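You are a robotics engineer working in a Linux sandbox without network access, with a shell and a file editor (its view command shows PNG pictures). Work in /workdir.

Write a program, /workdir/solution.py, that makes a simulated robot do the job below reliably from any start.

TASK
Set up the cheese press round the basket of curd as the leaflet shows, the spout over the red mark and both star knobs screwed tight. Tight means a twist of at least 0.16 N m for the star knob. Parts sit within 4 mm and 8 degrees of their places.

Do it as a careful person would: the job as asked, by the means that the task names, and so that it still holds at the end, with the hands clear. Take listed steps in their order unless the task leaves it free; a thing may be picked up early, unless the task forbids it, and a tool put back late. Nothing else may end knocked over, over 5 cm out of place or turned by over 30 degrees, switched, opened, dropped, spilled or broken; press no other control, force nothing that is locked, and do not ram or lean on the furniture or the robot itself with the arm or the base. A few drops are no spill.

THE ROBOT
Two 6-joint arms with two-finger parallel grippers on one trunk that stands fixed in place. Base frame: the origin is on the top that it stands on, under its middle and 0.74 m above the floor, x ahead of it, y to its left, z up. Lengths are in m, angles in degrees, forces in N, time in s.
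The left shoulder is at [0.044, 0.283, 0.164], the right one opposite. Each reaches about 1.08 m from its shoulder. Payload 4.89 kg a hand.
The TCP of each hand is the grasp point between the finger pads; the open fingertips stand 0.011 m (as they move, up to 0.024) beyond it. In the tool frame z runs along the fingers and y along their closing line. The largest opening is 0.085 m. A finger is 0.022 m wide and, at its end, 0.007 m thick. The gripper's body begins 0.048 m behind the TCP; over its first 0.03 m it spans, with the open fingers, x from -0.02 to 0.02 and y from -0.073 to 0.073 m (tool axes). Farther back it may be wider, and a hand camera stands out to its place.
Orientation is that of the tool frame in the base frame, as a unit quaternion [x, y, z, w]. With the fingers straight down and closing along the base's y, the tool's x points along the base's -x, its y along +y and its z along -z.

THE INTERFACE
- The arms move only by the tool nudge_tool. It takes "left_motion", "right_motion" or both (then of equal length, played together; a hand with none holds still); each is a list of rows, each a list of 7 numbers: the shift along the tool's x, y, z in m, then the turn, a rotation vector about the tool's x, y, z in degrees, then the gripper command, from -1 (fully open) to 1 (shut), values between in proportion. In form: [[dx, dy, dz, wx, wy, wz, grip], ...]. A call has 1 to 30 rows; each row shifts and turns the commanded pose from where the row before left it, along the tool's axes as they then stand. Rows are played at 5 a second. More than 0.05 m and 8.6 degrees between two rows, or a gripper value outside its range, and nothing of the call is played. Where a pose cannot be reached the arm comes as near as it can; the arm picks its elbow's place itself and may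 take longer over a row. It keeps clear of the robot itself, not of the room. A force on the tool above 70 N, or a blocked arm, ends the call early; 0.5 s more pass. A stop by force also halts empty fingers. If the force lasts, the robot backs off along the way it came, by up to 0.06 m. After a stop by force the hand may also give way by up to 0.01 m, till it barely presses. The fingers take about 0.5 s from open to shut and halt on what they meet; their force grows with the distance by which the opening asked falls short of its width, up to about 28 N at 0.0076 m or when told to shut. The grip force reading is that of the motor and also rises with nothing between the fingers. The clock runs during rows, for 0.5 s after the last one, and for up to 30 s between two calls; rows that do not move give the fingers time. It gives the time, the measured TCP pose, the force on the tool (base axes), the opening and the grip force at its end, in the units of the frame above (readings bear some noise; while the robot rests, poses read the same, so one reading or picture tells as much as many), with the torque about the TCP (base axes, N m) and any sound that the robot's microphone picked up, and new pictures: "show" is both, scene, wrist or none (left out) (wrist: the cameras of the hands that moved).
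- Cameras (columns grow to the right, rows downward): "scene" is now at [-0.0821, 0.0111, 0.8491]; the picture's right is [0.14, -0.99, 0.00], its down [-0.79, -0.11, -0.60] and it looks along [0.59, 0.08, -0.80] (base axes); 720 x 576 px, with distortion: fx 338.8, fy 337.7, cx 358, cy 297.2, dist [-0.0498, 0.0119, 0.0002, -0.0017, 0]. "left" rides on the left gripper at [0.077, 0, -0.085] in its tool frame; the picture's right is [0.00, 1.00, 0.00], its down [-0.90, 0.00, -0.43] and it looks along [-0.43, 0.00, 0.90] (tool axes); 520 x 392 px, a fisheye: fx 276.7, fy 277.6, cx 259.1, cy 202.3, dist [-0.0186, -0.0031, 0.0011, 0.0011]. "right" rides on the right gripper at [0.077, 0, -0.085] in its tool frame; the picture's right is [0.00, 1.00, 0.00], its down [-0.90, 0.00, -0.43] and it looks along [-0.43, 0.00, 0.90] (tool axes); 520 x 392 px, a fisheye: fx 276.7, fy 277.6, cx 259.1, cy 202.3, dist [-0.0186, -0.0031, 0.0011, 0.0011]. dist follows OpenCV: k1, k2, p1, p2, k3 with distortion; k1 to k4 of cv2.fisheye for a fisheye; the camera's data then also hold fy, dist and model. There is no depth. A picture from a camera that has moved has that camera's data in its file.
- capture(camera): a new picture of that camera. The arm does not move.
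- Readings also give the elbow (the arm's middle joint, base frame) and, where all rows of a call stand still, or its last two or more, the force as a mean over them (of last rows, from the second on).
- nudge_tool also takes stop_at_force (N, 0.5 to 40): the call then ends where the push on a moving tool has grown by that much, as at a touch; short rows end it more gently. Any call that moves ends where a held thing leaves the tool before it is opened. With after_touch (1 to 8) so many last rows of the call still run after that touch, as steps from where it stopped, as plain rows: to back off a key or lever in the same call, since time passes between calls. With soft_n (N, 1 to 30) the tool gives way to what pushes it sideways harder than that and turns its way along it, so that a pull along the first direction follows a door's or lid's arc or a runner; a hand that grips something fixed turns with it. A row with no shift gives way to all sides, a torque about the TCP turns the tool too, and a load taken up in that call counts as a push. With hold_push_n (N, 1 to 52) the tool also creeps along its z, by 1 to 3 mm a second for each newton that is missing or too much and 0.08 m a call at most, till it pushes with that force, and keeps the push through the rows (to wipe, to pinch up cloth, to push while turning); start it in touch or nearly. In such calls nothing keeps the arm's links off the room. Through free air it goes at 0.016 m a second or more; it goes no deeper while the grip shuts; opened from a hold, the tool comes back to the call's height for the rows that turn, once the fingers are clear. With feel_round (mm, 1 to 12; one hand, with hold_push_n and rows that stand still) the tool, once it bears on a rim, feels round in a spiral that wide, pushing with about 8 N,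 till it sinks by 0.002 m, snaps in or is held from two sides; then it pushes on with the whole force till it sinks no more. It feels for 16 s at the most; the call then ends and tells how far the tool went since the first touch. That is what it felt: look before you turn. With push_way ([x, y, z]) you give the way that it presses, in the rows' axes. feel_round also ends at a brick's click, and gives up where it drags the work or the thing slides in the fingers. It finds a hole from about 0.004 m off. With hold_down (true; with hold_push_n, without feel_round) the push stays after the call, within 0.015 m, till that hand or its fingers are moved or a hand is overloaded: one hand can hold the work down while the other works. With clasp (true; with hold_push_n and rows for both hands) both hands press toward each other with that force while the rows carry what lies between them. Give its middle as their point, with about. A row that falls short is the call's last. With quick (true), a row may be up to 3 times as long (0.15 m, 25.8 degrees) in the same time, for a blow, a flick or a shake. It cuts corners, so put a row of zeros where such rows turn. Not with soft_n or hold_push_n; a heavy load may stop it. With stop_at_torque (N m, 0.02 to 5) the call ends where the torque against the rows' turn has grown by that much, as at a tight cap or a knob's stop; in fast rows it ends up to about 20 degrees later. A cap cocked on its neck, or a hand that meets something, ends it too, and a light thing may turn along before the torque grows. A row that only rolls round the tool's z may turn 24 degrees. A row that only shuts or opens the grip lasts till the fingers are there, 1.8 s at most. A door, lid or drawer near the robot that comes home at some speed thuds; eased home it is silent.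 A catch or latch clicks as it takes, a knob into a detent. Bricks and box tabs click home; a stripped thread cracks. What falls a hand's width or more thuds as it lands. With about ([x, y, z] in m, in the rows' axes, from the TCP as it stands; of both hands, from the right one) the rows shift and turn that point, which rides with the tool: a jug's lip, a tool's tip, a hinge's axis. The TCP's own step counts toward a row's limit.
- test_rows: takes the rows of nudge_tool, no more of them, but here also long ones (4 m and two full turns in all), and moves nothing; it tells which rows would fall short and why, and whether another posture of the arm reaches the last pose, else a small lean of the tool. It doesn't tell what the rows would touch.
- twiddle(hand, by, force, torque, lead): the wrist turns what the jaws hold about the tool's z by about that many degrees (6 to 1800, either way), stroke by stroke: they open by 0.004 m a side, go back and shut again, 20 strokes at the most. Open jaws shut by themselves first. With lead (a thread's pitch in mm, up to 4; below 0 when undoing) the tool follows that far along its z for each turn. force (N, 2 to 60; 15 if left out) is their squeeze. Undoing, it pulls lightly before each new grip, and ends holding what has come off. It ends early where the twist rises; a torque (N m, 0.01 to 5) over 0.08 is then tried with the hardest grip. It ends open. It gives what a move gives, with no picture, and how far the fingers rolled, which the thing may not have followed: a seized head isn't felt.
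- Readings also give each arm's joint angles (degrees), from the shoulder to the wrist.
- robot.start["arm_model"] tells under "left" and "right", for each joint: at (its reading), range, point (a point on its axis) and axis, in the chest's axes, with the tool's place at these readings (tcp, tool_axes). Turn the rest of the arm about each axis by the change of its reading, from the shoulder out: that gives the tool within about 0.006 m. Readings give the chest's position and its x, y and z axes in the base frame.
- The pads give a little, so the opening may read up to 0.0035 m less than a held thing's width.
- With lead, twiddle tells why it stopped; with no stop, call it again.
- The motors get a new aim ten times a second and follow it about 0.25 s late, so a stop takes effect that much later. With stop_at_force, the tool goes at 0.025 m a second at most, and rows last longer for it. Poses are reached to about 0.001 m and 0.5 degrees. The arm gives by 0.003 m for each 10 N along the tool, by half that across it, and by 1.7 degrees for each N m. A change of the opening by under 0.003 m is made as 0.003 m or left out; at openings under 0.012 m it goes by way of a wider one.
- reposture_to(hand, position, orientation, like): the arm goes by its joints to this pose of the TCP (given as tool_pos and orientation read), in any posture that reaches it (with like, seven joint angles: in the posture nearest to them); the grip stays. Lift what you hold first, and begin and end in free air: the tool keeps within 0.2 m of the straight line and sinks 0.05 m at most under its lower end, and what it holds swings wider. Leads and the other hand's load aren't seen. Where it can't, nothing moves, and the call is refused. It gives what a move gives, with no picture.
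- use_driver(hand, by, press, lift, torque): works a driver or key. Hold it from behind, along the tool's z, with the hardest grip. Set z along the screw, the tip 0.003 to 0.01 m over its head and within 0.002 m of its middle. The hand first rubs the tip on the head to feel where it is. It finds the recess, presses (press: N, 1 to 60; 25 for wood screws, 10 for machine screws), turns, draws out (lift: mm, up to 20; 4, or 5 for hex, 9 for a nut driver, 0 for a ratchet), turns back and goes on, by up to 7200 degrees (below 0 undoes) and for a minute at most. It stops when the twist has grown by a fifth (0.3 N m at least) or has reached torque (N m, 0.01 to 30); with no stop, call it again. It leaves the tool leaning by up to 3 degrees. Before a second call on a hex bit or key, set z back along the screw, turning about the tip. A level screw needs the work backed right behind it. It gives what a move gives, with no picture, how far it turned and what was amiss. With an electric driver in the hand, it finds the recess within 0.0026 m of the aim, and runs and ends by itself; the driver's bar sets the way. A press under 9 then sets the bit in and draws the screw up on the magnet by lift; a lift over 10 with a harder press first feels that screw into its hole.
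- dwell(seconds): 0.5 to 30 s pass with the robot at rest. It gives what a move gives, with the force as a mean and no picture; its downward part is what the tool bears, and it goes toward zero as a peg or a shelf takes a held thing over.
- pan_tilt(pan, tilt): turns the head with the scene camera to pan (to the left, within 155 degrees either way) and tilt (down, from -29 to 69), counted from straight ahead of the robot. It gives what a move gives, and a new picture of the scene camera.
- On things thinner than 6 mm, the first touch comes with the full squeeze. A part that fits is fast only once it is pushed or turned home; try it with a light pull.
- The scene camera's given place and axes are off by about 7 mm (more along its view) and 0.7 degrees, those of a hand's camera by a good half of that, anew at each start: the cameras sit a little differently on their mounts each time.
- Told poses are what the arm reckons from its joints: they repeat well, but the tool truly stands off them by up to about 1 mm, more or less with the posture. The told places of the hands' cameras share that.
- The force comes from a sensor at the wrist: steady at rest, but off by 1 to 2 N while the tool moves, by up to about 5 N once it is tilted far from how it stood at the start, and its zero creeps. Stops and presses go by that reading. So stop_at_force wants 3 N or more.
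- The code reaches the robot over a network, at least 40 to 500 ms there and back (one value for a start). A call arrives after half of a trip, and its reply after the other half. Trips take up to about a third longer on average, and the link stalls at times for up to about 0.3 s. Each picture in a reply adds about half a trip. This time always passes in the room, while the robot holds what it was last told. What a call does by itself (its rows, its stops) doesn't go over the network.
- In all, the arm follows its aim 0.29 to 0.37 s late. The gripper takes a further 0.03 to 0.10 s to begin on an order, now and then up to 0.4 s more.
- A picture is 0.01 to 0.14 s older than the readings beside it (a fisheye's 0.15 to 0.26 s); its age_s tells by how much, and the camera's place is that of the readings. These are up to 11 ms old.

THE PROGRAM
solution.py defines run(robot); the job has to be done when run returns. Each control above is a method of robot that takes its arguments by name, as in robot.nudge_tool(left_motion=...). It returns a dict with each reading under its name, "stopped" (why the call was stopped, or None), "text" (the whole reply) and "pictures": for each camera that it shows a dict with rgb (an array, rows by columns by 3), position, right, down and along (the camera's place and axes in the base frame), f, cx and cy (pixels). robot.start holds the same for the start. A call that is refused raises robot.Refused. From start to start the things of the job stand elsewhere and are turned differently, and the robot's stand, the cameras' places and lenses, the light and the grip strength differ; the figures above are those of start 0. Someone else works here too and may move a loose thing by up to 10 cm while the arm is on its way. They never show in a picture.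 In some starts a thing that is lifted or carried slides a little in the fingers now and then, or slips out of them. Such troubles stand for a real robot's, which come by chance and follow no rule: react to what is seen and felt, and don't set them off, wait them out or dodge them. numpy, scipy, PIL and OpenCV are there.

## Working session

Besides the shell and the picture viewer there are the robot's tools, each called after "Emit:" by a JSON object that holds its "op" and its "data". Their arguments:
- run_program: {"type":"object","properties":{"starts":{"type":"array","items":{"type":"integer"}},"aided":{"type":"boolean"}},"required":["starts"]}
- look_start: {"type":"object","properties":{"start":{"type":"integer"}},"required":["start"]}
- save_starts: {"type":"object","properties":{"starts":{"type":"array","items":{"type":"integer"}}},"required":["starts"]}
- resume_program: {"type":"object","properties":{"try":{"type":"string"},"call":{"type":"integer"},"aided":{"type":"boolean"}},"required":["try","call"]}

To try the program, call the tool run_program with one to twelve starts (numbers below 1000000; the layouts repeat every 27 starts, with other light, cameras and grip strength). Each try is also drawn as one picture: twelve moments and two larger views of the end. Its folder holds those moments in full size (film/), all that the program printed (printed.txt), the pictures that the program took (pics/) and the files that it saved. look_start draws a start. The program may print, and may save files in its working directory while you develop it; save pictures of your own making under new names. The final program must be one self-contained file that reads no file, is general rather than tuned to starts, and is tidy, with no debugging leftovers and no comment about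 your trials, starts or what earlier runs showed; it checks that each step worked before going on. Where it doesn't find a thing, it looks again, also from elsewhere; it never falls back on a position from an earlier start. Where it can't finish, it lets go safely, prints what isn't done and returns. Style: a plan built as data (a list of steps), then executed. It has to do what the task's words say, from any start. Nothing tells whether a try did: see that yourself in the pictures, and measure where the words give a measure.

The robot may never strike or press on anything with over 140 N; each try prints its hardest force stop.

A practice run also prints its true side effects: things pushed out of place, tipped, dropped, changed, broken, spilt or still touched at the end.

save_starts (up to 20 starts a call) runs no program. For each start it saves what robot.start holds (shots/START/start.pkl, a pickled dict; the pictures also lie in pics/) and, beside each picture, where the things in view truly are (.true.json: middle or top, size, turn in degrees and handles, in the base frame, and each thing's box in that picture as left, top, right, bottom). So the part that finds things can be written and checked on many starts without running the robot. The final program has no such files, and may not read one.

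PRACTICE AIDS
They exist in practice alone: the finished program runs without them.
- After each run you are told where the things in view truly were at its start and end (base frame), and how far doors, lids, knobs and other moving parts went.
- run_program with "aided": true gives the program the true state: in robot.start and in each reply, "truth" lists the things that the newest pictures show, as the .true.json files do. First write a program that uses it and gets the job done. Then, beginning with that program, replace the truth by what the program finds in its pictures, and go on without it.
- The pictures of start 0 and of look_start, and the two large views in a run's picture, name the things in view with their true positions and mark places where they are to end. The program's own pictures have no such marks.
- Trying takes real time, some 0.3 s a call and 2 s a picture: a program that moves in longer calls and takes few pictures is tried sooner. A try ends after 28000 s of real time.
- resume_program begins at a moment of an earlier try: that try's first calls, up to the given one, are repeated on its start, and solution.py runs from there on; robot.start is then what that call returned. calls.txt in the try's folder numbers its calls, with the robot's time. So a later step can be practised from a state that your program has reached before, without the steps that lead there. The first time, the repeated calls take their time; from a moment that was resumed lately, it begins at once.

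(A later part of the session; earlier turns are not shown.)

```bash
cd /workdir; cat src/f_bench.py
```

```text
# ---------------------------------------------------------------- what stands where, and the ways between

HOVER = 0.045           # how far a hand stands back before it takes something
OVER_RODS = 0.215       # the height of a carried part's foot over the press
LOOKOUT = 0.28          # the height of a hand that looks about
BULGES = [(swing, lean, -lean, 0, 0, 0) for lean in (0, 15) for swing in (0, -15, 15)]    # detours, in joint angles
STEEPEST = 62           # how far from upright a hand may be near the table


@dataclass(eq=False)
class Thing:
    shape: Shape
    frame: np.ndarray

    def balls(self):
        return moved_balls(self.frame, self.shape.balls)

    @property
    def askew(self):
        return tilt_of(self.frame) > 1


@dataclass
class Way:
    """How to take a loose part and put it in its place."""
    thing: Thing
    arm: Arm
    grasp: np.ndarray
    width: float
    opening: float
    lean: float = 0.0
    swivel: float = 0.0         # how far round a round part the grasp is taken
    spin: float = 0.0           # the part's yaw on the press
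    tilt: float = None          # the part's tilt when it is let go, if it is only brought to a clearing
    stands: list = ()           # the tool poses at which it may be let go there
    score: float = 0.0
    taken: np.ndarray = None    # the part's frame, counted from the tool's, when the fingers closed

    @property
    def tool(self):
        return self.thing.frame @ pose(yaw=self.swivel) @ self.grasp @ twist(turn=(self.lean, 0, 0))


def backed(tool, distance):
    return tool @ twist((0, 0, -distance))


def balls_of(things):
    return np.vstack([NO_BALLS] + [thing.balls() for thing in things if thing])


def folded(hand):
    """The room that a parked arm takes, however it is turned."""
    return rod_of_balls(arm_base(hand), arm_base(hand) + 0.6 * UP, 0.23, 7)


def facing(hand, point, z, roll=0.0):
    """The fingers straight down over a point, the wrist rolled that far from its middle."""
    x, y = np.subtract(point[:2], arm_base(hand)[:2])
    heading = np.arctan2(y, x) + SIDE[hand] * np.arcsin(min(1.0, WRIST_OFFSET / np.hypot(x, y)))
    return pose(point[0], point[1], z, np.degrees(heading) + roll) @ DOWN


def roll_of(hand, tool):
    return wrap(yaw_of(tool @ DOWN) - yaw_of(facing(hand, tool[:2, 3], 0) @ DOWN))


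def within_reach(hand, tool, least=0.0):
    """The pose, drawn toward the arm's base as far as it takes to reach it with a bent elbow, or out to least from it."""
    inward = (arm_base(hand) - tool[:3, 3]) * (1, 1, 0)
    if np.linalg.norm(inward) < least:
        return shifted(tool, inward * (1 - least / np.linalg.norm(inward)))
    for distance in np.arange(0, np.linalg.norm(inward) - 0.55, 0.006):
        nearer = shifted(tool, inward * distance / np.linalg.norm(inward))
        joints = joints_for(hand, nearer)
        if joints is not None and joints[2] > 22:
            return nearer
    return tool


def swept(hand, poses):
    """Balls that fill the room which an arm takes at any of the poses."""
    postures = [joints for tool in poses if (joints := joints_for(hand, tool)) is not None]
    return np.vstack([whole_arm(hand, joints) for joints in postures])


def room(hand, tool, obstacles, gap=WIDE_OPEN, load=NO_BALLS):
    """The room to spare round an arm at a tool pose; below 0 where it cannot be there."""
    joints = joints_for(hand, tool)
    if joints is None:
        return -1.0
    links = arm_balls(hand, joints)
    gripper = moved_balls(tool, np.vstack([hand_balls(round(gap, 3)), load]))
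    return min(room_between(links, obstacles) - 0.008, room_between(gripper, obstacles) - 0.002,
               room_between(gripper, links[:SHOULDER_BALLS]) - 0.015)


def room_by_ground(hand, tool, ground, obstacles, gap, load=NO_BALLS):
    """The room to spare at a tool pose near the ground, and a step back from it; below 0 where the arm cannot be there."""
    joints = joints_for(hand, tool)
    if joints is None or tilt_of(tool @ DOWN) > STEEPEST:
        return -1.0
    balls = np.vstack([arm_balls(hand, joints), moved_balls(tool, hand_balls(gap))])
    if np.any(balls[:, 2] - balls[:, 3] < np.where(balls[:, 3] < 0.01, ground + 0.0005, max(ground, BOARD_TOP))):
        return -1.0
    return min(room(hand, tool, obstacles, gap, load), room(hand, backed(tool, HOVER), obstacles, gap, load), 0.02)


class Bench:
    """What the robot knows of its workplace."""

    def __init__(self, robot, wanted):
        self.robot = robot
        self.arms = [Arm(robot, hand) for hand in SIDE]
        self.head = Camera(robot.start["pictures"]["scene"])
        self.working = None         # the arm for which the other has made way
        self.press = self.leaflet = self.leaflet_home = None
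        self.wanted = wanted        # shape and x on the press of the parts still to be put
        self.loose = []             # parts that have been seen and are not yet on the press
        self.stack = []             # parts on the press, with frames counted from the press's
        self.clearings = []         # level places, where parts stood at first
        self.astray = set()         # the shapes of parts that have gone missing, and so may lie anyhow
        self.clues = []             # where to look for them first
        self.failures = []          # the arms and tool poses with which taking a part has failed

    def other(self, arm):
        return self.arms[1 - self.arms.index(arm)]

    def stacked(self):
        return moved_balls(self.press.frame, balls_of(self.stack))

    def furniture(self):
        """What is in an arm's way everywhere."""
        return np.vstack([HEAD_POST, balls_of([self.press, self.leaflet])])

    def obstacles(self, but=None):
        return np.vstack([self.furniture(), self.stacked(), balls_of(thing for thing in self.loose if thing is not but)])

    def seat_of(self, shape, x):
        """A part's place in the press's frame: on a rod, or in line with the part below it."""
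        middle = self.stack[-1].frame[:2, 3] if shape in (BASKET, DISC, BLOCK) and self.stack else (x, 0)
        return pose(*middle, PARTS[shape].seat)

    # ------------------------------------------------------------ moving about

    def route(self, arm, goal, alone=False):
        """Poses that lead clear of everything to the goal, or None. Alone, the other arm does not count."""
        obstacles = np.vstack([self.obstacles(), NO_BALLS if alone else self.other(arm).balls() + (0, 0, 0, 0.015)])

        def spare(tool):
            return room(arm.hand, tool, obstacles, arm.gap, arm.load)

        start, least = arm.tool, spare(goal)
        if least < 0 or not arm.elbow_up():
            return None
        near, low = apart(start, goal) < 0.12, apart(start, goal) < 0.26 and max(start[2, 3], goal[2, 3]) < 0.14
        heights = [0.0] * near + [0.14] * int(low) + [0.26, 0.31, 0.37, 0.45]
        for margin, radius, height, bulge in product((0.015, 0.003), (0, 0.32), heights, BULGES):
            if height < 0.2 and any(bulge):
                continue
            rise, drop = (within_reach(arm.hand, at_height(end, max(height, end[2, 3])), radius) for end in (start, goal))
            first, last = (joints_for(arm.hand, tool) for tool in (rise, drop))
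            if first is None or last is None:
                continue
            middle = (first + last) / 2 + bulge
            across = sweep(arm.hand, first, middle) + sweep(arm.hand, middle, last)
            poses = line(start, rise, 0.03) + across + line(drop, goal, 0.03)
            needed = max(-0.5, min(margin, spare(start) - 0.003, least - 0.003))
            lowest = min(rise[2, 3], drop[2, 3], LOOKOUT) - 0.01
            if all(tool[2, 3] > lowest for tool in across) and all(spare(tool) > needed for tool in poses):
                return in_rows(start, poses)
        return None

    def reach(self, arm, *goals):
        """Goes to the first of the goals to which there is a clear way, and tells whether there was one."""
        self.take_turn(arm)
        poses = next(filter(None, (self.route(arm, goal) for goal in goals)), None)
        if poses:
            arm.follow(poses)
        return bool(poses)

    def travel(self, arm, *goals):
        """Goes to the first of the goals to which there is a clear way, if need be after the other arm has left it."""
        if self.reach(arm, *goals):
            return
        poses = next(filter(None, (self.route(arm, goal, alone=True) for goal in goals)), None)
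        if poses:
            self.park(self.other(arm), swept(arm.hand, poses))
        if not self.reach(arm, *goals):
            raise Setback(f"the {arm.hand} arm finds no clear way")

    def beat(self, arm, z):
        """Tool poses along the press and the boards beside it."""
        return [facing(arm.hand, spot, z) for spot in apply(self.press.frame, [(x, 0, 0) for x in np.arange(-0.4, 0.41, 0.05)])]

    def take_turn(self, arm):
        """Has the other arm make way."""
        if self.working is not arm:
            beat = [within_reach(arm.hand, tool) for z in (0.05, 0.3) for tool in self.beat(arm, z)[::2]]
            if self.other(arm).elbow_up():
                self.park(self.other(arm), swept(arm.hand, beat))
            if not arm.elbow_up():
                self.park(arm, self.other(arm).balls())
            self.working = arm

    def park(self, arm, busy):
        """Folds an arm up high, away from the balls busy and from where the leaflet stands or has to go."""
        base, spots = arm_base(arm.hand), []
        now = np.degrees(np.arctan2(*(arm.tool[:3, 3] - base)[1::-1]))
        stands = np.vstack([self.furniture(), balls_of([self.leaflet_home])])
        for swing, radius, z in product(range(-100, 101, 10), (0.3, 0.4), (0.45, 0.6)):
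            tool = facing(arm.hand, apply(pose(*base, now + swing), (radius, 0, 0)), z)
            joints = joints_for(arm.hand, tool)
            if joints is not None and abs(joints[0]) < 75:
                clear = min(room_between(whole_arm(arm.hand, joints), busy) / 0.15,
                            room(arm.hand, tool, stands) / 0.025, 1.0)
                spots.append((clear - 0.001 * abs(swing) - 0.1 * (z - radius), tool))
        for _, tool in sorted(spots, key=lambda spot: -spot[0]):
            if poses := self.route(arm, tool):
                return arm.follow(poses)
            if not arm.elbow_up() and self.may_refold(arm, tool) and arm.refold(tool):
                return

    def may_refold(self, arm, goal):
        """Whether an arm meets nothing while its joints turn evenly to the elbow-up posture for the goal."""
        obstacles = np.vstack([self.obstacles(), self.other(arm).balls()])
        return all(room_between(whole_arm(arm.hand, joints), obstacles) > 0
                   for joints in np.linspace(arm.joints, joints_for(arm.hand, goal), 40))

    def lookouts(self, arm, point, z=LOOKOUT, rolls=(0, 45, -45, 90, -90)):
        """Poses from which a hand's camera sees a point: over it, else nearer to the press."""
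        return [within_reach(arm.hand, facing(arm.hand, (1 - share) * point[:2] + share * self.press.frame[:2, 3], z, roll))
                for share in (0, 0.25, 0.5, 0.75) for roll in rolls]

    # ------------------------------------------------------------ choosing a hand and a grasp

    def merit(self, way):
        """Favours the arm that is at work, a part that lies high up on the press, and a grasp that has not failed."""
        tool = way.tool
        failed = sum(arm is way.arm and apart(tool, failure) < 0.025 and abs(tool[:3, 1] @ failure[:3, 1]) > 0.8
                     for arm, failure in self.failures)
        return 0.015 * (way.arm is self.working) + 0.05 * (way.thing.frame[2, 3] > 0.1) - 0.045 * failed

    def best_way(self, shape, x, alone=False):
        """The roomiest way to bring a standing part to x on the press, or None. Alone, the other parts do not count."""
        part, target = PARTS[shape], self.press.frame @ self.seat_of(shape, x)
        rods = moved_balls(self.press.frame, PRESS.balls[PRESS.balls[:, 2] > 0.05]) if part.entry < ROD_TOP else NO_BALLS
        round_seat = np.vstack([HEAD_POST, balls_of([self.leaflet]), rods])

        @lru_cache(maxsize=None)
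        def at_seat(hand, rounded):
            tool = target @ np.reshape(rounded, (4, 4))
            spare = min(room(hand, raised(tool, lift), round_seat, part.opening) for lift in (0, OVER_RODS - part.seat))
            return min(spare, 0.02) - 2e-5 * abs(roll_of(hand, tool) - part.roll) * (spare > 0)

        ways = []
        for thing, arm in product((thing for thing in self.loose if thing.shape is shape and not thing.askew), self.arms):
            round_thing = np.vstack([self.furniture() if alone else self.obstacles(but=thing), folded(self.other(arm).hand)])
            for grasp in part.grasps:
                for lean in part.leans:
                    way = Way(thing, arm, grasp, part.width, part.opening, lean)
                    spare = min(room(arm.hand, backed(way.tool, back), round_thing, part.opening) for back in (0, HOVER))
                    if spare > 0:
                        seat, way.spin = max((at_seat(arm.hand, tuple((pose(yaw=spin) @ grasp).round(5).flat)), spin)
                                             for spin in part.spins)
                        way.score = (min(spare, 0.02) + seat - 0.001 * tilt_of(way.tool @ DOWN) - 1e-5 * abs(roll_of(arm.hand, way.tool))
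                                     + (0 if alone else self.merit(way)))
                        if seat > 0:
                            ways.append(way)
                        break
        return max(ways, key=lambda way: way.score, default=None)

    def stands(self, way):
        """Tool poses that set a part down on a clearing, the best first."""
        arm, thing, grasp, opening = way.arm, way.thing, way.grasp, way.opening
        over_origin = FALLEN[thing.shape].lying(way.tilt or 0) @ grasp
        if tilt_of(over_origin @ DOWN) > STEEPEST or np.min(moved_balls(over_origin, hand_balls(opening)) @ (0, 0, 1, -1)) < -0.002:
            return []
        around = np.vstack([self.obstacles(but=thing), folded(self.other(arm).hand)])
        load, stands = moved_balls(inverse(grasp), thing.shape.balls), []
        for clearing, yaw in product(self.clearings, range(0, 360, 30)):
            tool = pose(*clearing.frame[:3, 3], yaw) @ over_origin
            spare = room_by_ground(arm.hand, tool, TABLE_TOP, around, opening, load)
            if spare > 0 and joints_for(arm.hand, at_height(tool, LOOKOUT)) is not None:
                stands.append((spare + 0.01 * (clearing.shape is thing.shape) - 2e-5 * abs(roll_of(arm.hand, tool)), tool))
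        return [tool for _, tool in sorted(stands, key=lambda stand: -stand[0])]

    def rescue(self, things, tilts):
        """The best way to take one of the things however it lies, and let it go on a clearing at one of the tilts; or None."""
        @lru_cache(maxsize=None)
        def can_be_stood_up(thing, landing):
            now, thing.frame = thing.frame, np.reshape(landing, (4, 4))
            way, thing.frame = self.rescue([thing], tilts[:-1]), now
            return way is not None

        ways = []
        for thing, arm in product(things, self.arms):
            part, ground = PARTS[thing.shape], FALLEN[thing.shape].foot(thing.frame)
            around = np.vstack([self.obstacles(but=thing) - (0, 0, 0, 0.002), folded(self.other(arm).hand)])
            level = np.degrees(np.arctan2(-thing.frame[2, 0], thing.frame[2, 1]))
            spins = level + np.arange(0, 360, 30) if part.round else np.subtract(part.spins, part.spins[0])
            for spin, (grasp, width, opening), tilt in product(spins, HOLDS[thing.shape], tilts):
                way = Way(thing, arm, grasp, width, opening, swivel=spin, tilt=tilt)
                pitches = np.array([tilt_of(way.tool @ DOWN), tilt_of(twist(turn=(tilt, 0, 0)) @ grasp @ DOWN)])
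                if pitches.max() < STEEPEST and (spare := room_by_ground(arm.hand, way.tool, ground, around, opening)) > 0:
                    way.score = (spare + self.merit(way) - 3e-6 * pitches @ pitches - 0.055 * (tilt % 180 > 0)
                                 - 0.03 * abs(way.tool[2, 1]) - 2e-5 * abs(roll_of(arm.hand, way.tool)))
                    ways.append(way)
        for way in sorted(ways, key=lambda way: -way.score):
            useful = (tool for tool in self.stands(way)
                      if way.tilt != 90 or can_be_stood_up(way.thing, tuple((tool @ inverse(way.grasp)).round(5).flat)))
            way.stands = list(islice(useful, 4))
            if way.stands:
                return way
        return None

    # ------------------------------------------------------------ keeping track of things

    def head_view(self, reply=None):
        picture = (reply or self.robot.capture(camera="scene"))["pictures"]["scene"]
        return View(self.head, picture, np.vstack([arm.balls() for arm in self.arms]))

    def seek_press(self, view, play=STANDING):
        """The press near where it was, and turned much as it was: the pan may hide its mark."""
        frame = at_height(upright(find(view, PRESS, self.press.frame[:2, 3], 0.13, play)[0].frame), TABLE_TOP)
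        return frame @ pose(yaw=180 * (frame[:3, 0] @ self.press.frame[:3, 0] < 0))

    def refit_press(self, views, newest=None):
        """Measures the press anew, for it may have been nudged."""
        def fitted(frame, views):
            on_press = moved_balls(frame, balls_of(self.stack + [newest]))
            return fit(PRESS, frame, views, 0.005, screens=np.vstack([on_press, self.leaflet.balls()]))

        seen = fitted(self.press.frame, views)
        if seen.quality < 0.5:
            seen = fitted(self.seek_press(views[-1]), views[-1:])
        if seen.quality < 0.5:
            raise Setback("the press is not to be seen")
        self.press.frame = at_height(upright(seen.frame), TABLE_TOP)

    def missing(self):
        return Counter(shape for shape, _ in self.wanted) - Counter(thing.shape for thing in self.loose)

    def lose(self, thing):
        if thing in self.loose:
            self.loose.remove(thing)
        self.astray.add(thing.shape)
        self.clues.append(thing.frame[:3, 3])

    def check_loose(self, view):
        """Strikes off the standing parts that are gone."""
        for thing in [thing for thing in self.loose if not thing.askew]:
            seen = fit(thing.shape, thing.frame, [view], 0.008, screens=self.obstacles(but=thing))
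            if seen.shown > 0.7 and (seen.quality < 0.35 or apart(seen.frame, thing.frame) > 0.015):
                self.lose(thing)

    def note_standing(self, view, middle):
        """Looks round a point for the parts that have not been seen yet."""
        found = [(seen.quality, Thing(shape, upright(seen.frame))) for shape in self.missing() if shape not in self.astray
                 for seen in find(view, shape, middle, 0.21) if seen.quality > shape.sure and seen.shown > 0.6 and seen.whole]
        for _, new in sorted(found, key=lambda item: -item[0]):
            if new.shape in self.missing() and room_between(new.balls(), self.obstacles()) > -0.008:
                self.loose.append(new)
                self.clearings += [replace(new)] * (new.shape is not BAR)

    def note_fallen(self, views, middle):
        """Looks round a point for the parts that have gone astray."""
        for shape in [shape for shape in self.missing().elements() if shape in self.astray]:
            model, known = FALLEN[shape], np.vstack([self.stacked(), balls_of([self.leaflet] + self.loose)])
            for seen in find_fallen(views, model, middle, known):
                heart = np.append(middle_of(model, seen.frame)[:3, 3], 0)[None]
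                if seen.quality > model.sure and room_between(heart, self.obstacles()) > 0:
                    self.loose.append(Thing(shape, seen.frame))
                    break
```

```bash
cd /workdir; head -c 29000 src/g_steps.py
```

```text
# ---------------------------------------------------------------- finding things

HEAD_TURNS = ((0, 55), (-35, 50), (35, 50), (0, 68), (-70, 55), (70, 55))


def find_press(bench):
    """Finds the press and the leaflet with the head camera, then measures them with a hand's."""
    for turn in (None,) + HEAD_TURNS:
        view = bench.head_view(bench.robot.pan_tilt(pan=turn[0], tilt=turn[1]) if turn else None)
        press = find(view, PRESS, (0.45, 0), 0.65, UNCALIBRATED)[0]
        leaflet = find(view, LEAFLET, press.frame[:2, 3], 0.5, UNCALIBRATED, 8)[0]
        if press.quality > PRESS.sure and leaflet.quality > 0.56:
            break
    else:
        raise Setback("the press and its leaflet are not to be seen")
    bench.press = Thing(PRESS, at_height(upright(press.frame), TABLE_TOP))
    bench.leaflet = bench.leaflet_home = Thing(LEAFLET, at_height(upright(leaflet.frame), TABLE_TOP))

    def ease(arm):
        fixed = np.vstack([HEAD_POST, bench.leaflet.balls(), folded(bench.other(arm).hand)])
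        return sum(room(arm.hand, tool, fixed, 0.04) > 0 for tool in bench.beat(arm, 0.1))

    calibrate(bench, max(bench.arms, key=ease))
    fit(PRESS, bench.press.frame, [view], 0.025, FIXED, calibrate=True)
    bench.leaflet.frame = at_height(upright(fit(LEAFLET, bench.leaflet.frame, [view], 0.025).frame), TABLE_TOP)


def calibrate(bench, arm):
    """Finds out how a hand's camera sits on its mount, from pictures of the press taken from all round."""
    if arm.calibrated:
        return
    views = []
    for x, z, roll in ((0, 0.27, 0), (0, 0.27, -90), (0.06, 0.35, -90), (0, 0.35, 0), (-0.06, 0.35, 90), (0, 0.27, 90)):
        goals = [within_reach(arm.hand, facing(arm.hand, apply(bench.press.frame, (x, y, 0)), z, roll)) for y in (0, -0.05)]
        if bench.reach(arm, *goals):
            views.append(arm.look())
    if len(views) < 3:
        raise Setback(f"the {arm.hand} hand cannot look at the press")
    arm.camera.mount = np.eye(4)
    seen = fit(PRESS, bench.seek_press(views[0], UNCALIBRATED), views, 0.012, calibrate=True,
               screens=np.vstack([bench.stacked(), bench.leaflet.balls()]))
    if seen.quality < 0.45:
        raise Setback(f"the {arm.hand} hand does not see the press clearly")
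    bench.press.frame, arm.calibrated = at_height(upright(seen.frame), TABLE_TOP), True


def look_at(bench, spot, rolls):
    """A hand's view of a spot, or None where no hand gets near it."""
    for arm in sorted(bench.arms, key=lambda arm: arm is not bench.working):
        goals = [goal for goal in bench.lookouts(arm, spot, rolls=rolls) if np.hypot(*(goal[:2, 3] - spot[:2])) < 0.2]
        if any(room(arm.hand, goal, bench.furniture()) > 0 for goal in goals):
            with suppress(Setback):
                calibrate(bench, arm)
                if bench.reach(arm, *goals):
                    return arm.look()
    return None


def find_parts(bench):
    """Looks for the missing parts: where they were last, beside the press, then all round it."""
    spots = list(apply(bench.press.frame, [(x, y, 0) for y in (0, 0.14, -0.14, -0.3, 0.3, 0.5) for x in (-0.27, 0.27, -0.45, 0.45, 0)]))
    if bench.clues:
        spots = bench.clues[::-1] + sorted(spots, key=lambda spot: np.linalg.norm(spot - bench.clues[-1]))
    bench.clues, thorough = [], bench.astray.issuperset(bench.missing())
    for spot in spots:
        views = []
        for rolls in ((0, 30, -30), (90, -90, 135, -135)):
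            if not bench.missing():
                return
            if view := look_at(bench, spot, rolls):
                views.append(view)
                bench.note_standing(view, spot)
        if len(views) == 2:
            bench.note_fallen(views, spot)
    if missing := bench.missing():
        bench.astray.update(missing)
        raise (Defeat if thorough else Setback)("no " + ", no ".join(shape.name for shape in missing) + " is to be seen")


# ---------------------------------------------------------------- the leaflet

PINCH_OPENING = 0.05
PEDESTAL = 0.1  # the radius that is kept clear round the foot of an arm
PULLS = 3       # in so many pulls at most the leaflet is slid from one stand to another


def off_the_robot(stand):
    """A stand for the leaflet, drawn forward a little if its foot would rub on an arm's pedestal."""
    pedestals = np.array([(*arm_base(hand)[:2], 0, PEDESTAL) for hand in SIDE])
    nearby = [stand @ pose(y=-distance) for distance in np.arange(0, 0.025, 0.003)]
    return next((frame for frame in nearby if room_between(Thing(LEAFLET, frame).balls(), pedestals) > 0), nearby[-1])


def next_pull(bench, start, goal):
    """The arm, its pose in the leaflet's frame, and the stands toward the goal that one pull leads through; or None."""
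    stands = [start] + [off_the_robot(stand) for stand in [start] + line(start, goal, 0.04)[:-1]] + [goal]
    around = [np.vstack([HEAD_POST, balls_of([bench.press] + bench.loose), bench.stacked(), Thing(LEAFLET, stand).balls()])
              for stand in stands]
    pulls = []
    for arm, x, pitch, flip in product(bench.arms, np.arange(-0.18, 0.19, 0.06), (0, -30, 30, -45, 45), (0, 180)):
        grasp = twist(LEAFLET_RIDGE + (x, 0, 0), (-30, 0, 0)) @ pose(yaw=flip) @ DOWN @ twist((0, 0, 0.002), (0, pitch, 0))
        spares = list(takewhile(lambda spare: spare > 0, (
            min(room(arm.hand, backed(stand @ grasp, back), balls, PINCH_OPENING) for back in (0, HOVER))
            for stand, balls in zip(stands, around))))
        if len(spares) > 2:
            ease = min(*spares, 0.01) - 0.02 * abs(x) - 1e-4 * abs(pitch) + 0.01 * (arm is bench.working)
            pulls.append((len(spares) + ease, arm, grasp, stands[1:len(spares)]))
    return max(pulls, key=lambda pull: pull[0])[1:] if pulls else None


def can_slide(bench, start, goal):
    for _ in range(PULLS):
        pull = next_pull(bench, start, goal)
        if pull is None:
            break
        start = pull[2][-1]
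        if apart(start, goal) < 0.001:
            return True
    return False


def measure_leaflet(bench, arm):
    """Measures the leaflet anew; if it is not where it was, the arm makes way for the head to seek it."""
    seen = fit(LEAFLET, bench.leaflet.frame, [bench.head_view(), arm.look()], 0.015)
    if seen.quality < 0.45:
        bench.park(arm, np.vstack([bench.leaflet.balls(), bench.other(arm).balls()]))
        seen = find(bench.head_view(), LEAFLET, bench.leaflet.frame[:2, 3], 0.3, count=8)[0]
    if seen.quality < 0.45:
        raise Setback("the leaflet is not to be seen")
    bench.leaflet = Thing(LEAFLET, at_height(upright(seen.frame), TABLE_TOP))


def pull_leaflet(bench, arm, grasp, stands):
    """Pinches the leaflet by its top edge and slides it over the table."""
    arm.jaws(PINCH_OPENING)
    bench.travel(arm, backed(bench.leaflet.frame @ grasp, HOVER))
    measure_leaflet(bench, arm)
    bench.travel(arm, backed(bench.leaflet.frame @ grasp, HOVER))
    try:
        if arm.feel(bench.leaflet.frame @ grasp, step=0.005):
            raise Setback("the fingers met the leaflet's edge")
        arm.jaws(0)
        if not 0.0005 < arm.gap < 0.012:
            raise Setback("the fingers missed the leaflet")
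        tools = [arm.tool] + [stand @ grasp for stand in stands]
        arm.play([tool for leg in zip(tools, tools[1:]) for tool in line(*leg, 0.005)], stop_at_force=10)
        bench.leaflet = Thing(LEAFLET, at_height(upright(arm.tool @ inverse(grasp)), TABLE_TOP))
    finally:
        arm.jaws(PINCH_OPENING)
        arm.move(backed(arm.tool, HOVER))
    measure_leaflet(bench, arm)


def slide_leaflet(bench, goal):
    for pulls in range(PULLS + 2):
        if apart(bench.leaflet.frame, goal) < 0.016 and abs(wrap(yaw_of(bench.leaflet.frame) - yaw_of(goal))) < 8:
            return
        pull = pulls <= PULLS and next_pull(bench, bench.leaflet.frame, goal)
        if not pull:
            raise Setback("the leaflet cannot be brought to where it should stand")
        pull_leaflet(bench, *pull)


def make_room(bench):
    """Slides the leaflet toward the robot's middle, if it keeps an arm from a part or from its place."""
    def ease(leaflet):
        now, bench.leaflet = bench.leaflet, leaflet
        ways = [bench.best_way(shape, x, alone=True) for shape, x in bench.wanted if shape not in bench.missing()]
        bench.leaflet = now
        return min((way.score if way else -1 for way in ways), default=0)

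    if ease(bench.leaflet) > -1:
        return
    start = bench.leaflet.frame
    inward = np.sign(inverse(start)[0, 3])
    others = np.vstack([HEAD_POST, balls_of([bench.press] + bench.loose)])
    stands = []
    for distance in np.arange(0.04, 0.45, 0.04):
        leaflet = Thing(LEAFLET, off_the_robot(start @ pose(inward * distance)))
        if room_between(leaflet.balls(), others) < 0.01 or abs(inverse(leaflet.frame)[0, 3]) > max(0.1, abs(inverse(start)[0, 3])):
            break
        stands.append((ease(leaflet) - 0.02 * distance, leaflet.frame))
    goals = (frame for score, frame in sorted(stands, key=lambda stand: -stand[0])
             if score > -1 and can_slide(bench, start, frame) and can_slide(bench, frame, off_the_robot(start)))
    goal = next(goals, None)
    if goal is not None:
        slide_leaflet(bench, goal)


def return_leaflet(bench):
    if bench.leaflet is not bench.leaflet_home:
        slide_leaflet(bench, off_the_robot(bench.leaflet_home.frame))


# ---------------------------------------------------------------- taking a part

def choose(bench, shape, x):
    """The way to bring a part to x on the press. One that has fallen or is hemmed in is first stood on a clearing."""
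    for _ in range(4):
        find_parts(bench)
        if way := bench.best_way(shape, x):
            return way
        if any(thing.shape is shape and not thing.askew for thing in bench.loose):
            make_room(bench)
            if way := bench.best_way(shape, x):
                return way
        way = bench.rescue([thing for thing in bench.loose if thing.shape is shape], PARTS[shape].stands)
        if way is None:
            break
        try:
            take(bench, way)
        finally:
            set_down(bench, way)
    for thing in [thing for thing in bench.loose if thing.shape is shape]:
        bench.lose(thing)
    raise Setback(f"the {shape.name} cannot be reached")


def measure(bench, thing, views, error):
    """Measures a loose part anew, and makes sure that it is still where it was."""
    screens, guess = bench.obstacles(but=thing), thing.frame
    shape, enough = (CLOSE_UP[thing.shape], 0.35) if error < 0.005 else (thing.shape, 0.55)
    if thing.askew:
        shape, enough = FALLEN[thing.shape], 0.35
        seen = (fit_fallen(shape, guess, views, error, screens) if len(views) > 1
                else fit(shape, guess, views, error, STANDING, screens, middle_of(shape, guess)))
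    else:
        if len(views) > 1:
            ray = apply(guess, (0, 0, thing.shape.rims[0][0, 2])) - views[0].frame[:3, 3]
            guesses = [shifted(guess, ray * (rest - guess[2, 3]) / ray[2]) for rest in (*shape.rests, guess[2, 3])]
            guess = max((fit(shape, guess, views, error, STANDING, screens) for guess in guesses),
                        key=lambda seen: seen.quality + 0.03 * any(abs(seen.frame[2, 3] - rest) < 0.0005 for rest in shape.rests)).frame
            free = fit(shape, guess, views, error, ANY_HEIGHT, screens).frame
            guess = free if abs(free[2, 3] - guess[2, 3]) > 0.003 else guess
        seen = fit(shape, guess, views, error, STANDING, screens)
        seen.frame = at_height(upright(seen.frame), guess[2, 3])
    moved = apart(middle_of(shape, seen.frame), middle_of(shape, guess))
    if seen.quality < enough or moved > 1.5 * error or not (seen.whole or error < 0.01):
        raise Setback(f"the {thing.shape.name} is not where it was")
    thing.frame = seen.frame


def close_on(bench, way):
    """Brings open fingers down on a part and shuts them, or else backs off."""
    arm, thing = way.arm, way.thing
    try:
        arm.feel(way.tool, step=0.004)
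        if np.linalg.norm(arm.tool[:3, 3] - way.tool[:3, 3]) > 0.004:
            raise Setback(f"the fingers did not get down to the {thing.shape.name}")
        if way.tilt is None:
            measure(bench, thing, [arm.look()], 0.002)
        arm.jaws(0)
        if arm.gap < 0.002 or abs(arm.gap - way.width) > (0.0025 if way.tilt is None else 0.0055):
            raise Setback(f"the fingers did not close well on the {thing.shape.name}")
    except Setback:
        arm.jaws(way.opening)
        arm.move(backed(arm.tool, HOVER))
        raise


def take(bench, way):
    """Comes down on a part, looking on the way, and lifts it."""
    arm, thing = way.arm, way.thing
    calibrate(bench, arm)
    arm.jaws(way.opening)
    try:
        bench.travel(arm, *(within_reach(arm.hand, backed(way.tool, back)) for back in (0.15, 0.11, 0.2)),
                     *bench.lookouts(arm, thing.frame[:3, 3]))
        views = [arm.look()]
        bench.check_loose(views[0])
        if thing not in bench.loose:
            raise Setback(f"the {thing.shape.name} is not where it was")
        measure(bench, thing, views, 0.01)
        bench.travel(arm, backed(way.tool, HOVER))
        measure(bench, thing, views + [arm.look()], 0.006)
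        arm.move(backed(way.tool, HOVER - 0.01))
        close_on(bench, way)
    except Setback:
        bench.failures.append((arm, way.tool))
        if thing in bench.loose:
            bench.lose(thing)
        raise
    along = apply(inverse(arm.tool), way.tool[:3, 3]) * (1, 0, 1)
    way.taken = twist(along) @ inverse(way.grasp)
    arm.held = Thing(thing.shape, way.taken)
    bench.loose.remove(thing)
    arm.move(backed(arm.tool, HOVER), 0.008)


def set_down(bench, way):
    """Lets go of what a hand holds, on a clearing or where it was. If it has slipped out, it is sought where it was taken from."""
    arm, shape = way.arm, way.thing.shape
    if arm.held is None:
        return
    for _ in range(3):
        with suppress(Setback):
            if arm.holds():
                arm.held.frame = way.taken
                bench.travel(arm, *(raised(tool, HOVER) for tool in [*way.stands, way.tool, *bench.stands(way)[:12]]))
            break
    if arm.holds():
        arm.feel(raised(arm.tool, -0.012 - FALLEN[shape].foot(arm.tool @ arm.held.frame)), step=0.003)
        arm.jaws(way.opening)
    bench.lose(way.thing)
    bench.clues.append((arm.tool @ arm.held.frame)[:3, 3])
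    arm.held = None
    arm.move(backed(arm.tool, HOVER))


# ---------------------------------------------------------------- putting a part in its place

PADS = twist((0, 0, 0.014))     # where the pads bear on a part, in the tool frame


def sight_in(bench, way, views):
    """Measures the press, and how the part sits in the fingers: as it was taken, slid down, or tipped."""
    arm, part = way.arm, PARTS[way.thing.shape]
    if not arm.holds():
        raise Setback(f"the {part.shape.name} slipped out of the fingers")
    pads = arm.tool @ PADS

    def turned(*turn):
        return pads @ twist(turn=turn) @ inverse(PADS) @ way.taken

    def fitted(guesses, play, error=0.002):
        sightings = [fit(CLOSE_UP[part.shape], guess, views[-1:], error, play, pivot=pads) for guess in guesses]
        return max(sightings, key=lambda seen: seen.quality - (seen.frame[2, 3] > taken[2, 3] + 0.006))

    # A part that was taken with a lean may keep some of it, and then holds the fingers farther apart.
    taken = turned(-np.sign(way.lean) * np.clip(4400 * (arm.gap - way.width), 0, 0.85 * abs(way.lean)), 0, 0)
    seen = fitted([raised(taken, -drop) for drop in (0, 0.004, 0.008, 0.012)], SLIDING)
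    if abs(seen.frame[2, 3] - taken[2, 3]) < 0.0018:
        seen = fitted([taken], GRIPPED)
    if part.wide:
        guesses = [raised(turned(0, pitch, 0), -drop) for pitch, drop in product((-6, 0, 6), (0, 0.006))]
        tipped = fitted([seen.frame, arm.tool @ arm.held.frame] + guesses, TIPPING, 0.006)
        if tipped.quality > seen.quality + 0.06 and tipped.frame[2, 3] < taken[2, 3] + 0.006:
            seen = tipped
    if seen.quality < 0.3:
        raise Setback(f"the {part.shape.name} is not to be seen in the fingers")
    arm.held.frame = inverse(arm.tool) @ seen.frame
    views[-1].screens = np.vstack([views[-1].screens, moved_balls(arm.tool, arm.load) + (0, 0, 0, 0.003)])
    bench.refit_press(views)


def misses(part):
    """Where to try a part that does not go in: rings round the place where it should."""
    return [(0.0, 0.0)] * 2 + [part.slack * reach * np.array([np.cos(angle), np.sin(angle)])
                               for reach, count in ((1.3, 6), (2.6, 12)) for angle in np.arange(count) * 2 * np.pi / count]


def insert(bench, way, x):
    """Carries the held part over its place and lowers it by feel till it sits there."""
    arm, part = way.arm, PARTS[way.thing.shape]

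    def tool_for(z, miss=(0, 0), spin=0):
        seat = bench.seat_of(part.shape, x) @ pose(*miss, 0, way.spin + spin)
        return at_height(bench.press.frame @ seat, z) @ inverse(arm.held.frame)

    def foot():
        return (arm.tool @ arm.held.frame)[2, 3]

    for miss in misses(part):
        side = -90 * np.sign(roll_of(arm.hand, tool_for(OVER_RODS)))
        bench.travel(arm, *(tool_for(OVER_RODS + 0.02, spin=spin) for spin in (side, side / 2, 0)), tool_for(OVER_RODS))
        views = [arm.look()]
        sight_in(bench, way, views)
        bench.travel(arm, tool_for(OVER_RODS))
        clear = arm.tool[2, 3] + 0.01
        try:
            if arm.feel(tool_for(part.entry + 0.008), force=6, step=0.005):
                raise Setback(f"the {part.shape.name} met something over its place")
            sight_in(bench, way, views + [arm.look()])
            arm.settle(tool_for(part.entry + 0.004, miss), 0.6 * part.slack)
            arm.feel(tool_for(part.seat - part.overtravel, miss))
            if part.seat + 0.002 < foot() < part.entry - 0.008:
                arm.feel(tool_for(part.seat - part.overtravel, miss), force=8)
            if foot() < part.seat + part.leeway and (part.shape is not KNOB or foot() > part.seat - part.leeway and start_thread(arm)):
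                return
        except Setback:
            arm.move(at_height(arm.tool, clear), 0.01)
            raise
        arm.move(at_height(arm.tool, clear), 0.01)
    raise Setback(f"the {part.shape.name} does not go in")


def start_thread(arm):
    """Turns a knob that bears on its rod under a light push, and tells whether it then holds against a pull."""
    knob, roll = upright(arm.tool @ arm.held.frame), roll_of(arm.hand, arm.tool)
    turned = [knob @ pose(yaw=-angle) @ inverse(arm.held.frame) for angle in np.arange(8, roll + 160, 8)]
    arm.play(turned, hold_push_n=4)
    arm.rest()
    height = arm.tool[2, 3]
    if arm.feel(raised(arm.tool, 0.007), force=5, step=0.001) and arm.tool[2, 3] < height + 0.0055:
        arm.move(at_height(arm.tool, height + 0.001))
        return True
    arm.move(raised(arm.tool, 0.004))
    arm.follow([at_height(tool, arm.tool[2, 3]) for tool in turned[::-1]])
    return False


def check_seat(bench, arm, part, expected):
    """Looks whether a part sits where it was put, and gives its frame on the press."""
    for turn in (0, 60, -60):
        if turn and not bench.reach(arm, raised(arm.tool @ pose(yaw=turn), 0.02)):
            continue
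        view = arm.look()
        bench.refit_press([view], Thing(part.shape, expected))
        seen = fit(part.seated, bench.press.frame @ expected, [view], 0.003, screens=bench.press.balls())
        frame = upright(inverse(bench.press.frame) @ seen.frame)
        askew = len(part.spins) < 3 and abs(wrap(yaw_of(frame) - yaw_of(expected))) > 5
        if seen.quality > 0.5 and seen.whole and apart(frame, expected) < part.stray and not askew:
            return frame
    bench.loose.append(Thing(part.shape, bench.press.frame @ (frame if seen.quality > 0.5 else expected)))
    raise Setback(f"the {part.shape.name} does not sit in its place")


def put(bench, shape, x):
    """Takes a part of that shape and puts it at x on the press."""
    way = choose(bench, shape, x)
    arm, part = way.arm, PARTS[shape]
    try:
        take(bench, way)
        insert(bench, way, x)
    except Setback:
        set_down(bench, way)
        raise
    seat = bench.seat_of(shape, x) @ pose(yaw=way.spin)
    arm.held = None
    arm.jaws(part.opening)
    arm.move(at_height(arm.tool, max(arm.tool[2, 3] + 0.04, 0.235)), 0.012)
    bench.stack.append(Thing(shape, seat if shape is KNOB else check_seat(bench, arm, part, seat)))
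    bench.wanted.remove((shape, x))


# ---------------------------------------------------------------- the star knobs

THREAD_LEAD = 1.5       # mm a turn
SNUG = 0.07             # N m, at which a knob has come down on its collar
TIGHT = 0.24            # N m, well over the 0.16 asked for
KNOB_TRAVEL = 0.009


def straddle(bench, x):
    """Brings open fingers down beside two flats of the knob on a rod."""
    knob = next(thing for thing in bench.stack if thing.shape is KNOB and thing.frame[0, 3] * x > 0)
    part = PARTS[KNOB]

    def grasps(arm):
        return sorted((bench.press.frame @ knob.frame @ grasp for grasp in part.grasps), key=lambda tool: abs(roll_of(arm.hand, tool)))

    arm = max(bench.arms, key=lambda arm: (room(arm.hand, grasps(arm)[0], bench.leaflet.balls()) > 0, arm is bench.working))
    calibrate(bench, arm)
    arm.jaws(part.opening)
    bench.travel(arm, *(backed(tool, HOVER) for tool in grasps(arm)))
    view = arm.look()
    bench.refit_press([view])
    seen = max((fit(CLOSE_UP[KNOB], bench.press.frame @ pose(x, 0, knob.frame[2, 3], yaw), [view], 0.004) for yaw in KNOB.turns),
               key=lambda seen: seen.quality)
    if seen.quality > 0.45:
        knob.frame = upright(inverse(bench.press.frame) @ seen.frame)
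    arm.move(backed(grasps(arm)[0], HOVER - 0.01))
    if arm.feel(backed(grasps(arm)[0], -0.001), step=0.004):
        arm.move(backed(arm.tool, HOVER))
        raise Setback("the fingers met the star knob's top")
    return arm, knob


def screw_down(bench, x):
    """Runs a knob down its rod till the twist rises."""
    arm, knob = straddle(bench, x)
    for _ in range(5):
        arm.read(bench.robot.twiddle(hand=arm.hand, by=900, lead=THREAD_LEAD, torque=SNUG, force=10))
        if arm.reply["stopped"]:
            break
    reason = arm.reply["stopped"]
    knob.frame = at_height(knob.frame, max(arm.tool[2, 3] - PARTS[KNOB].grasps[0][2, 3], ROD_TOP - KNOB_TRAVEL))
    arm.jaws(PARTS[KNOB].opening)
    arm.move(backed(arm.tool, HOVER))
    if "twist" not in (reason or ""):
        raise Setback(f"the star knob did not run down ({reason or 'its twist did not rise'})")


def tighten(bench, x):
    """Turns a knob in small steps till the wrist feels that it is tight."""
    arm, _ = straddle(bench, x)
    arm.rest()
    zero = arm.moment[2]
    arm.jaws(0)
    gripped = abs(arm.gap - PARTS[KNOB].width) < 0.004
    for _ in range(40 * gripped):
        arm.rest()
        if arm.moment[2] - zero > TIGHT:
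            break
        arm.play([arm.tool @ pose(yaw=2)])
    twisted = arm.moment[2] - zero
    arm.jaws(PARTS[KNOB].opening)
    arm.move(backed(arm.tool, HOVER))
    if not gripped or twisted < TIGHT:
        screw_down(bench, x)
        raise Setback("the star knob is not tight")


def withdraw(bench):
    """Takes the hand that worked last away from the press."""
    if bench.working and not bench.working.held:
        bench.park(bench.working, np.vstack([bench.press.balls(), bench.other(bench.working).balls()]))


# ---------------------------------------------------------------- the plan

@dataclass
class Step:
    aim: str
    action: object
    arguments: tuple = ()
    tries: int = 3
    always: bool = False    # tidying up, which is done even when the job cannot be finished


PLAN = [
    Step("find the press", find_press),
    Step("find the parts", find_parts),
    Step("make room for the arms", make_room),
    Step("whey pan into the recess, its spout over the red mark", put, (PAN, 0), 12),
    Step("curd basket onto the pan", put, (BASKET, 0), 12),
    Step("pressing disc into the basket", put, (DISC, 0), 12),
    Step("pressing block over the disc's peg", put, (BLOCK, 0), 12),
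    Step("cross bar over both rods", put, (BAR, 0), 12),
    *(Step(f"{nth} thrust collar onto its rod", put, (COLLAR, x), 12) for nth, x in zip(("first", "second"), RODS)),
    *(Step(f"{nth} star knob onto its rod", put, (KNOB, x), 12) for nth, x in zip(("first", "second"), RODS)),
    *(Step(f"{nth} star knob screwed down", screw_down, (x,)) for nth, x in zip(("first", "second"), RODS)),
    *(Step(f"{nth} star knob tight", tighten, (x,)) for nth, x in zip(("first", "second"), RODS)),
    Step("leaflet back in its place", return_leaflet, always=True),
    Step("hands clear", withdraw, always=True),
]


def carry_out(bench, step):
    """Tries a step till it has worked, and tells whether it did."""
    for _ in range(step.tries):
        try:
            step.action(bench, *step.arguments)
            return True
        except (Setback, bench.robot.Refused) as setback:
            print(f"{step.aim}: {setback}")
            if isinstance(setback, Defeat):
                break
    return False


def run(robot):
    bench = Bench(robot, [step.arguments for step in PLAN if step.action is put])
    undone = []
    for step in PLAN:
        if (undone and not step.always) or not carry_out(bench, step):
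            undone.append(step.aim)
    print("Not done: " + "; ".join(undone) if undone else "The press is set up.")
```

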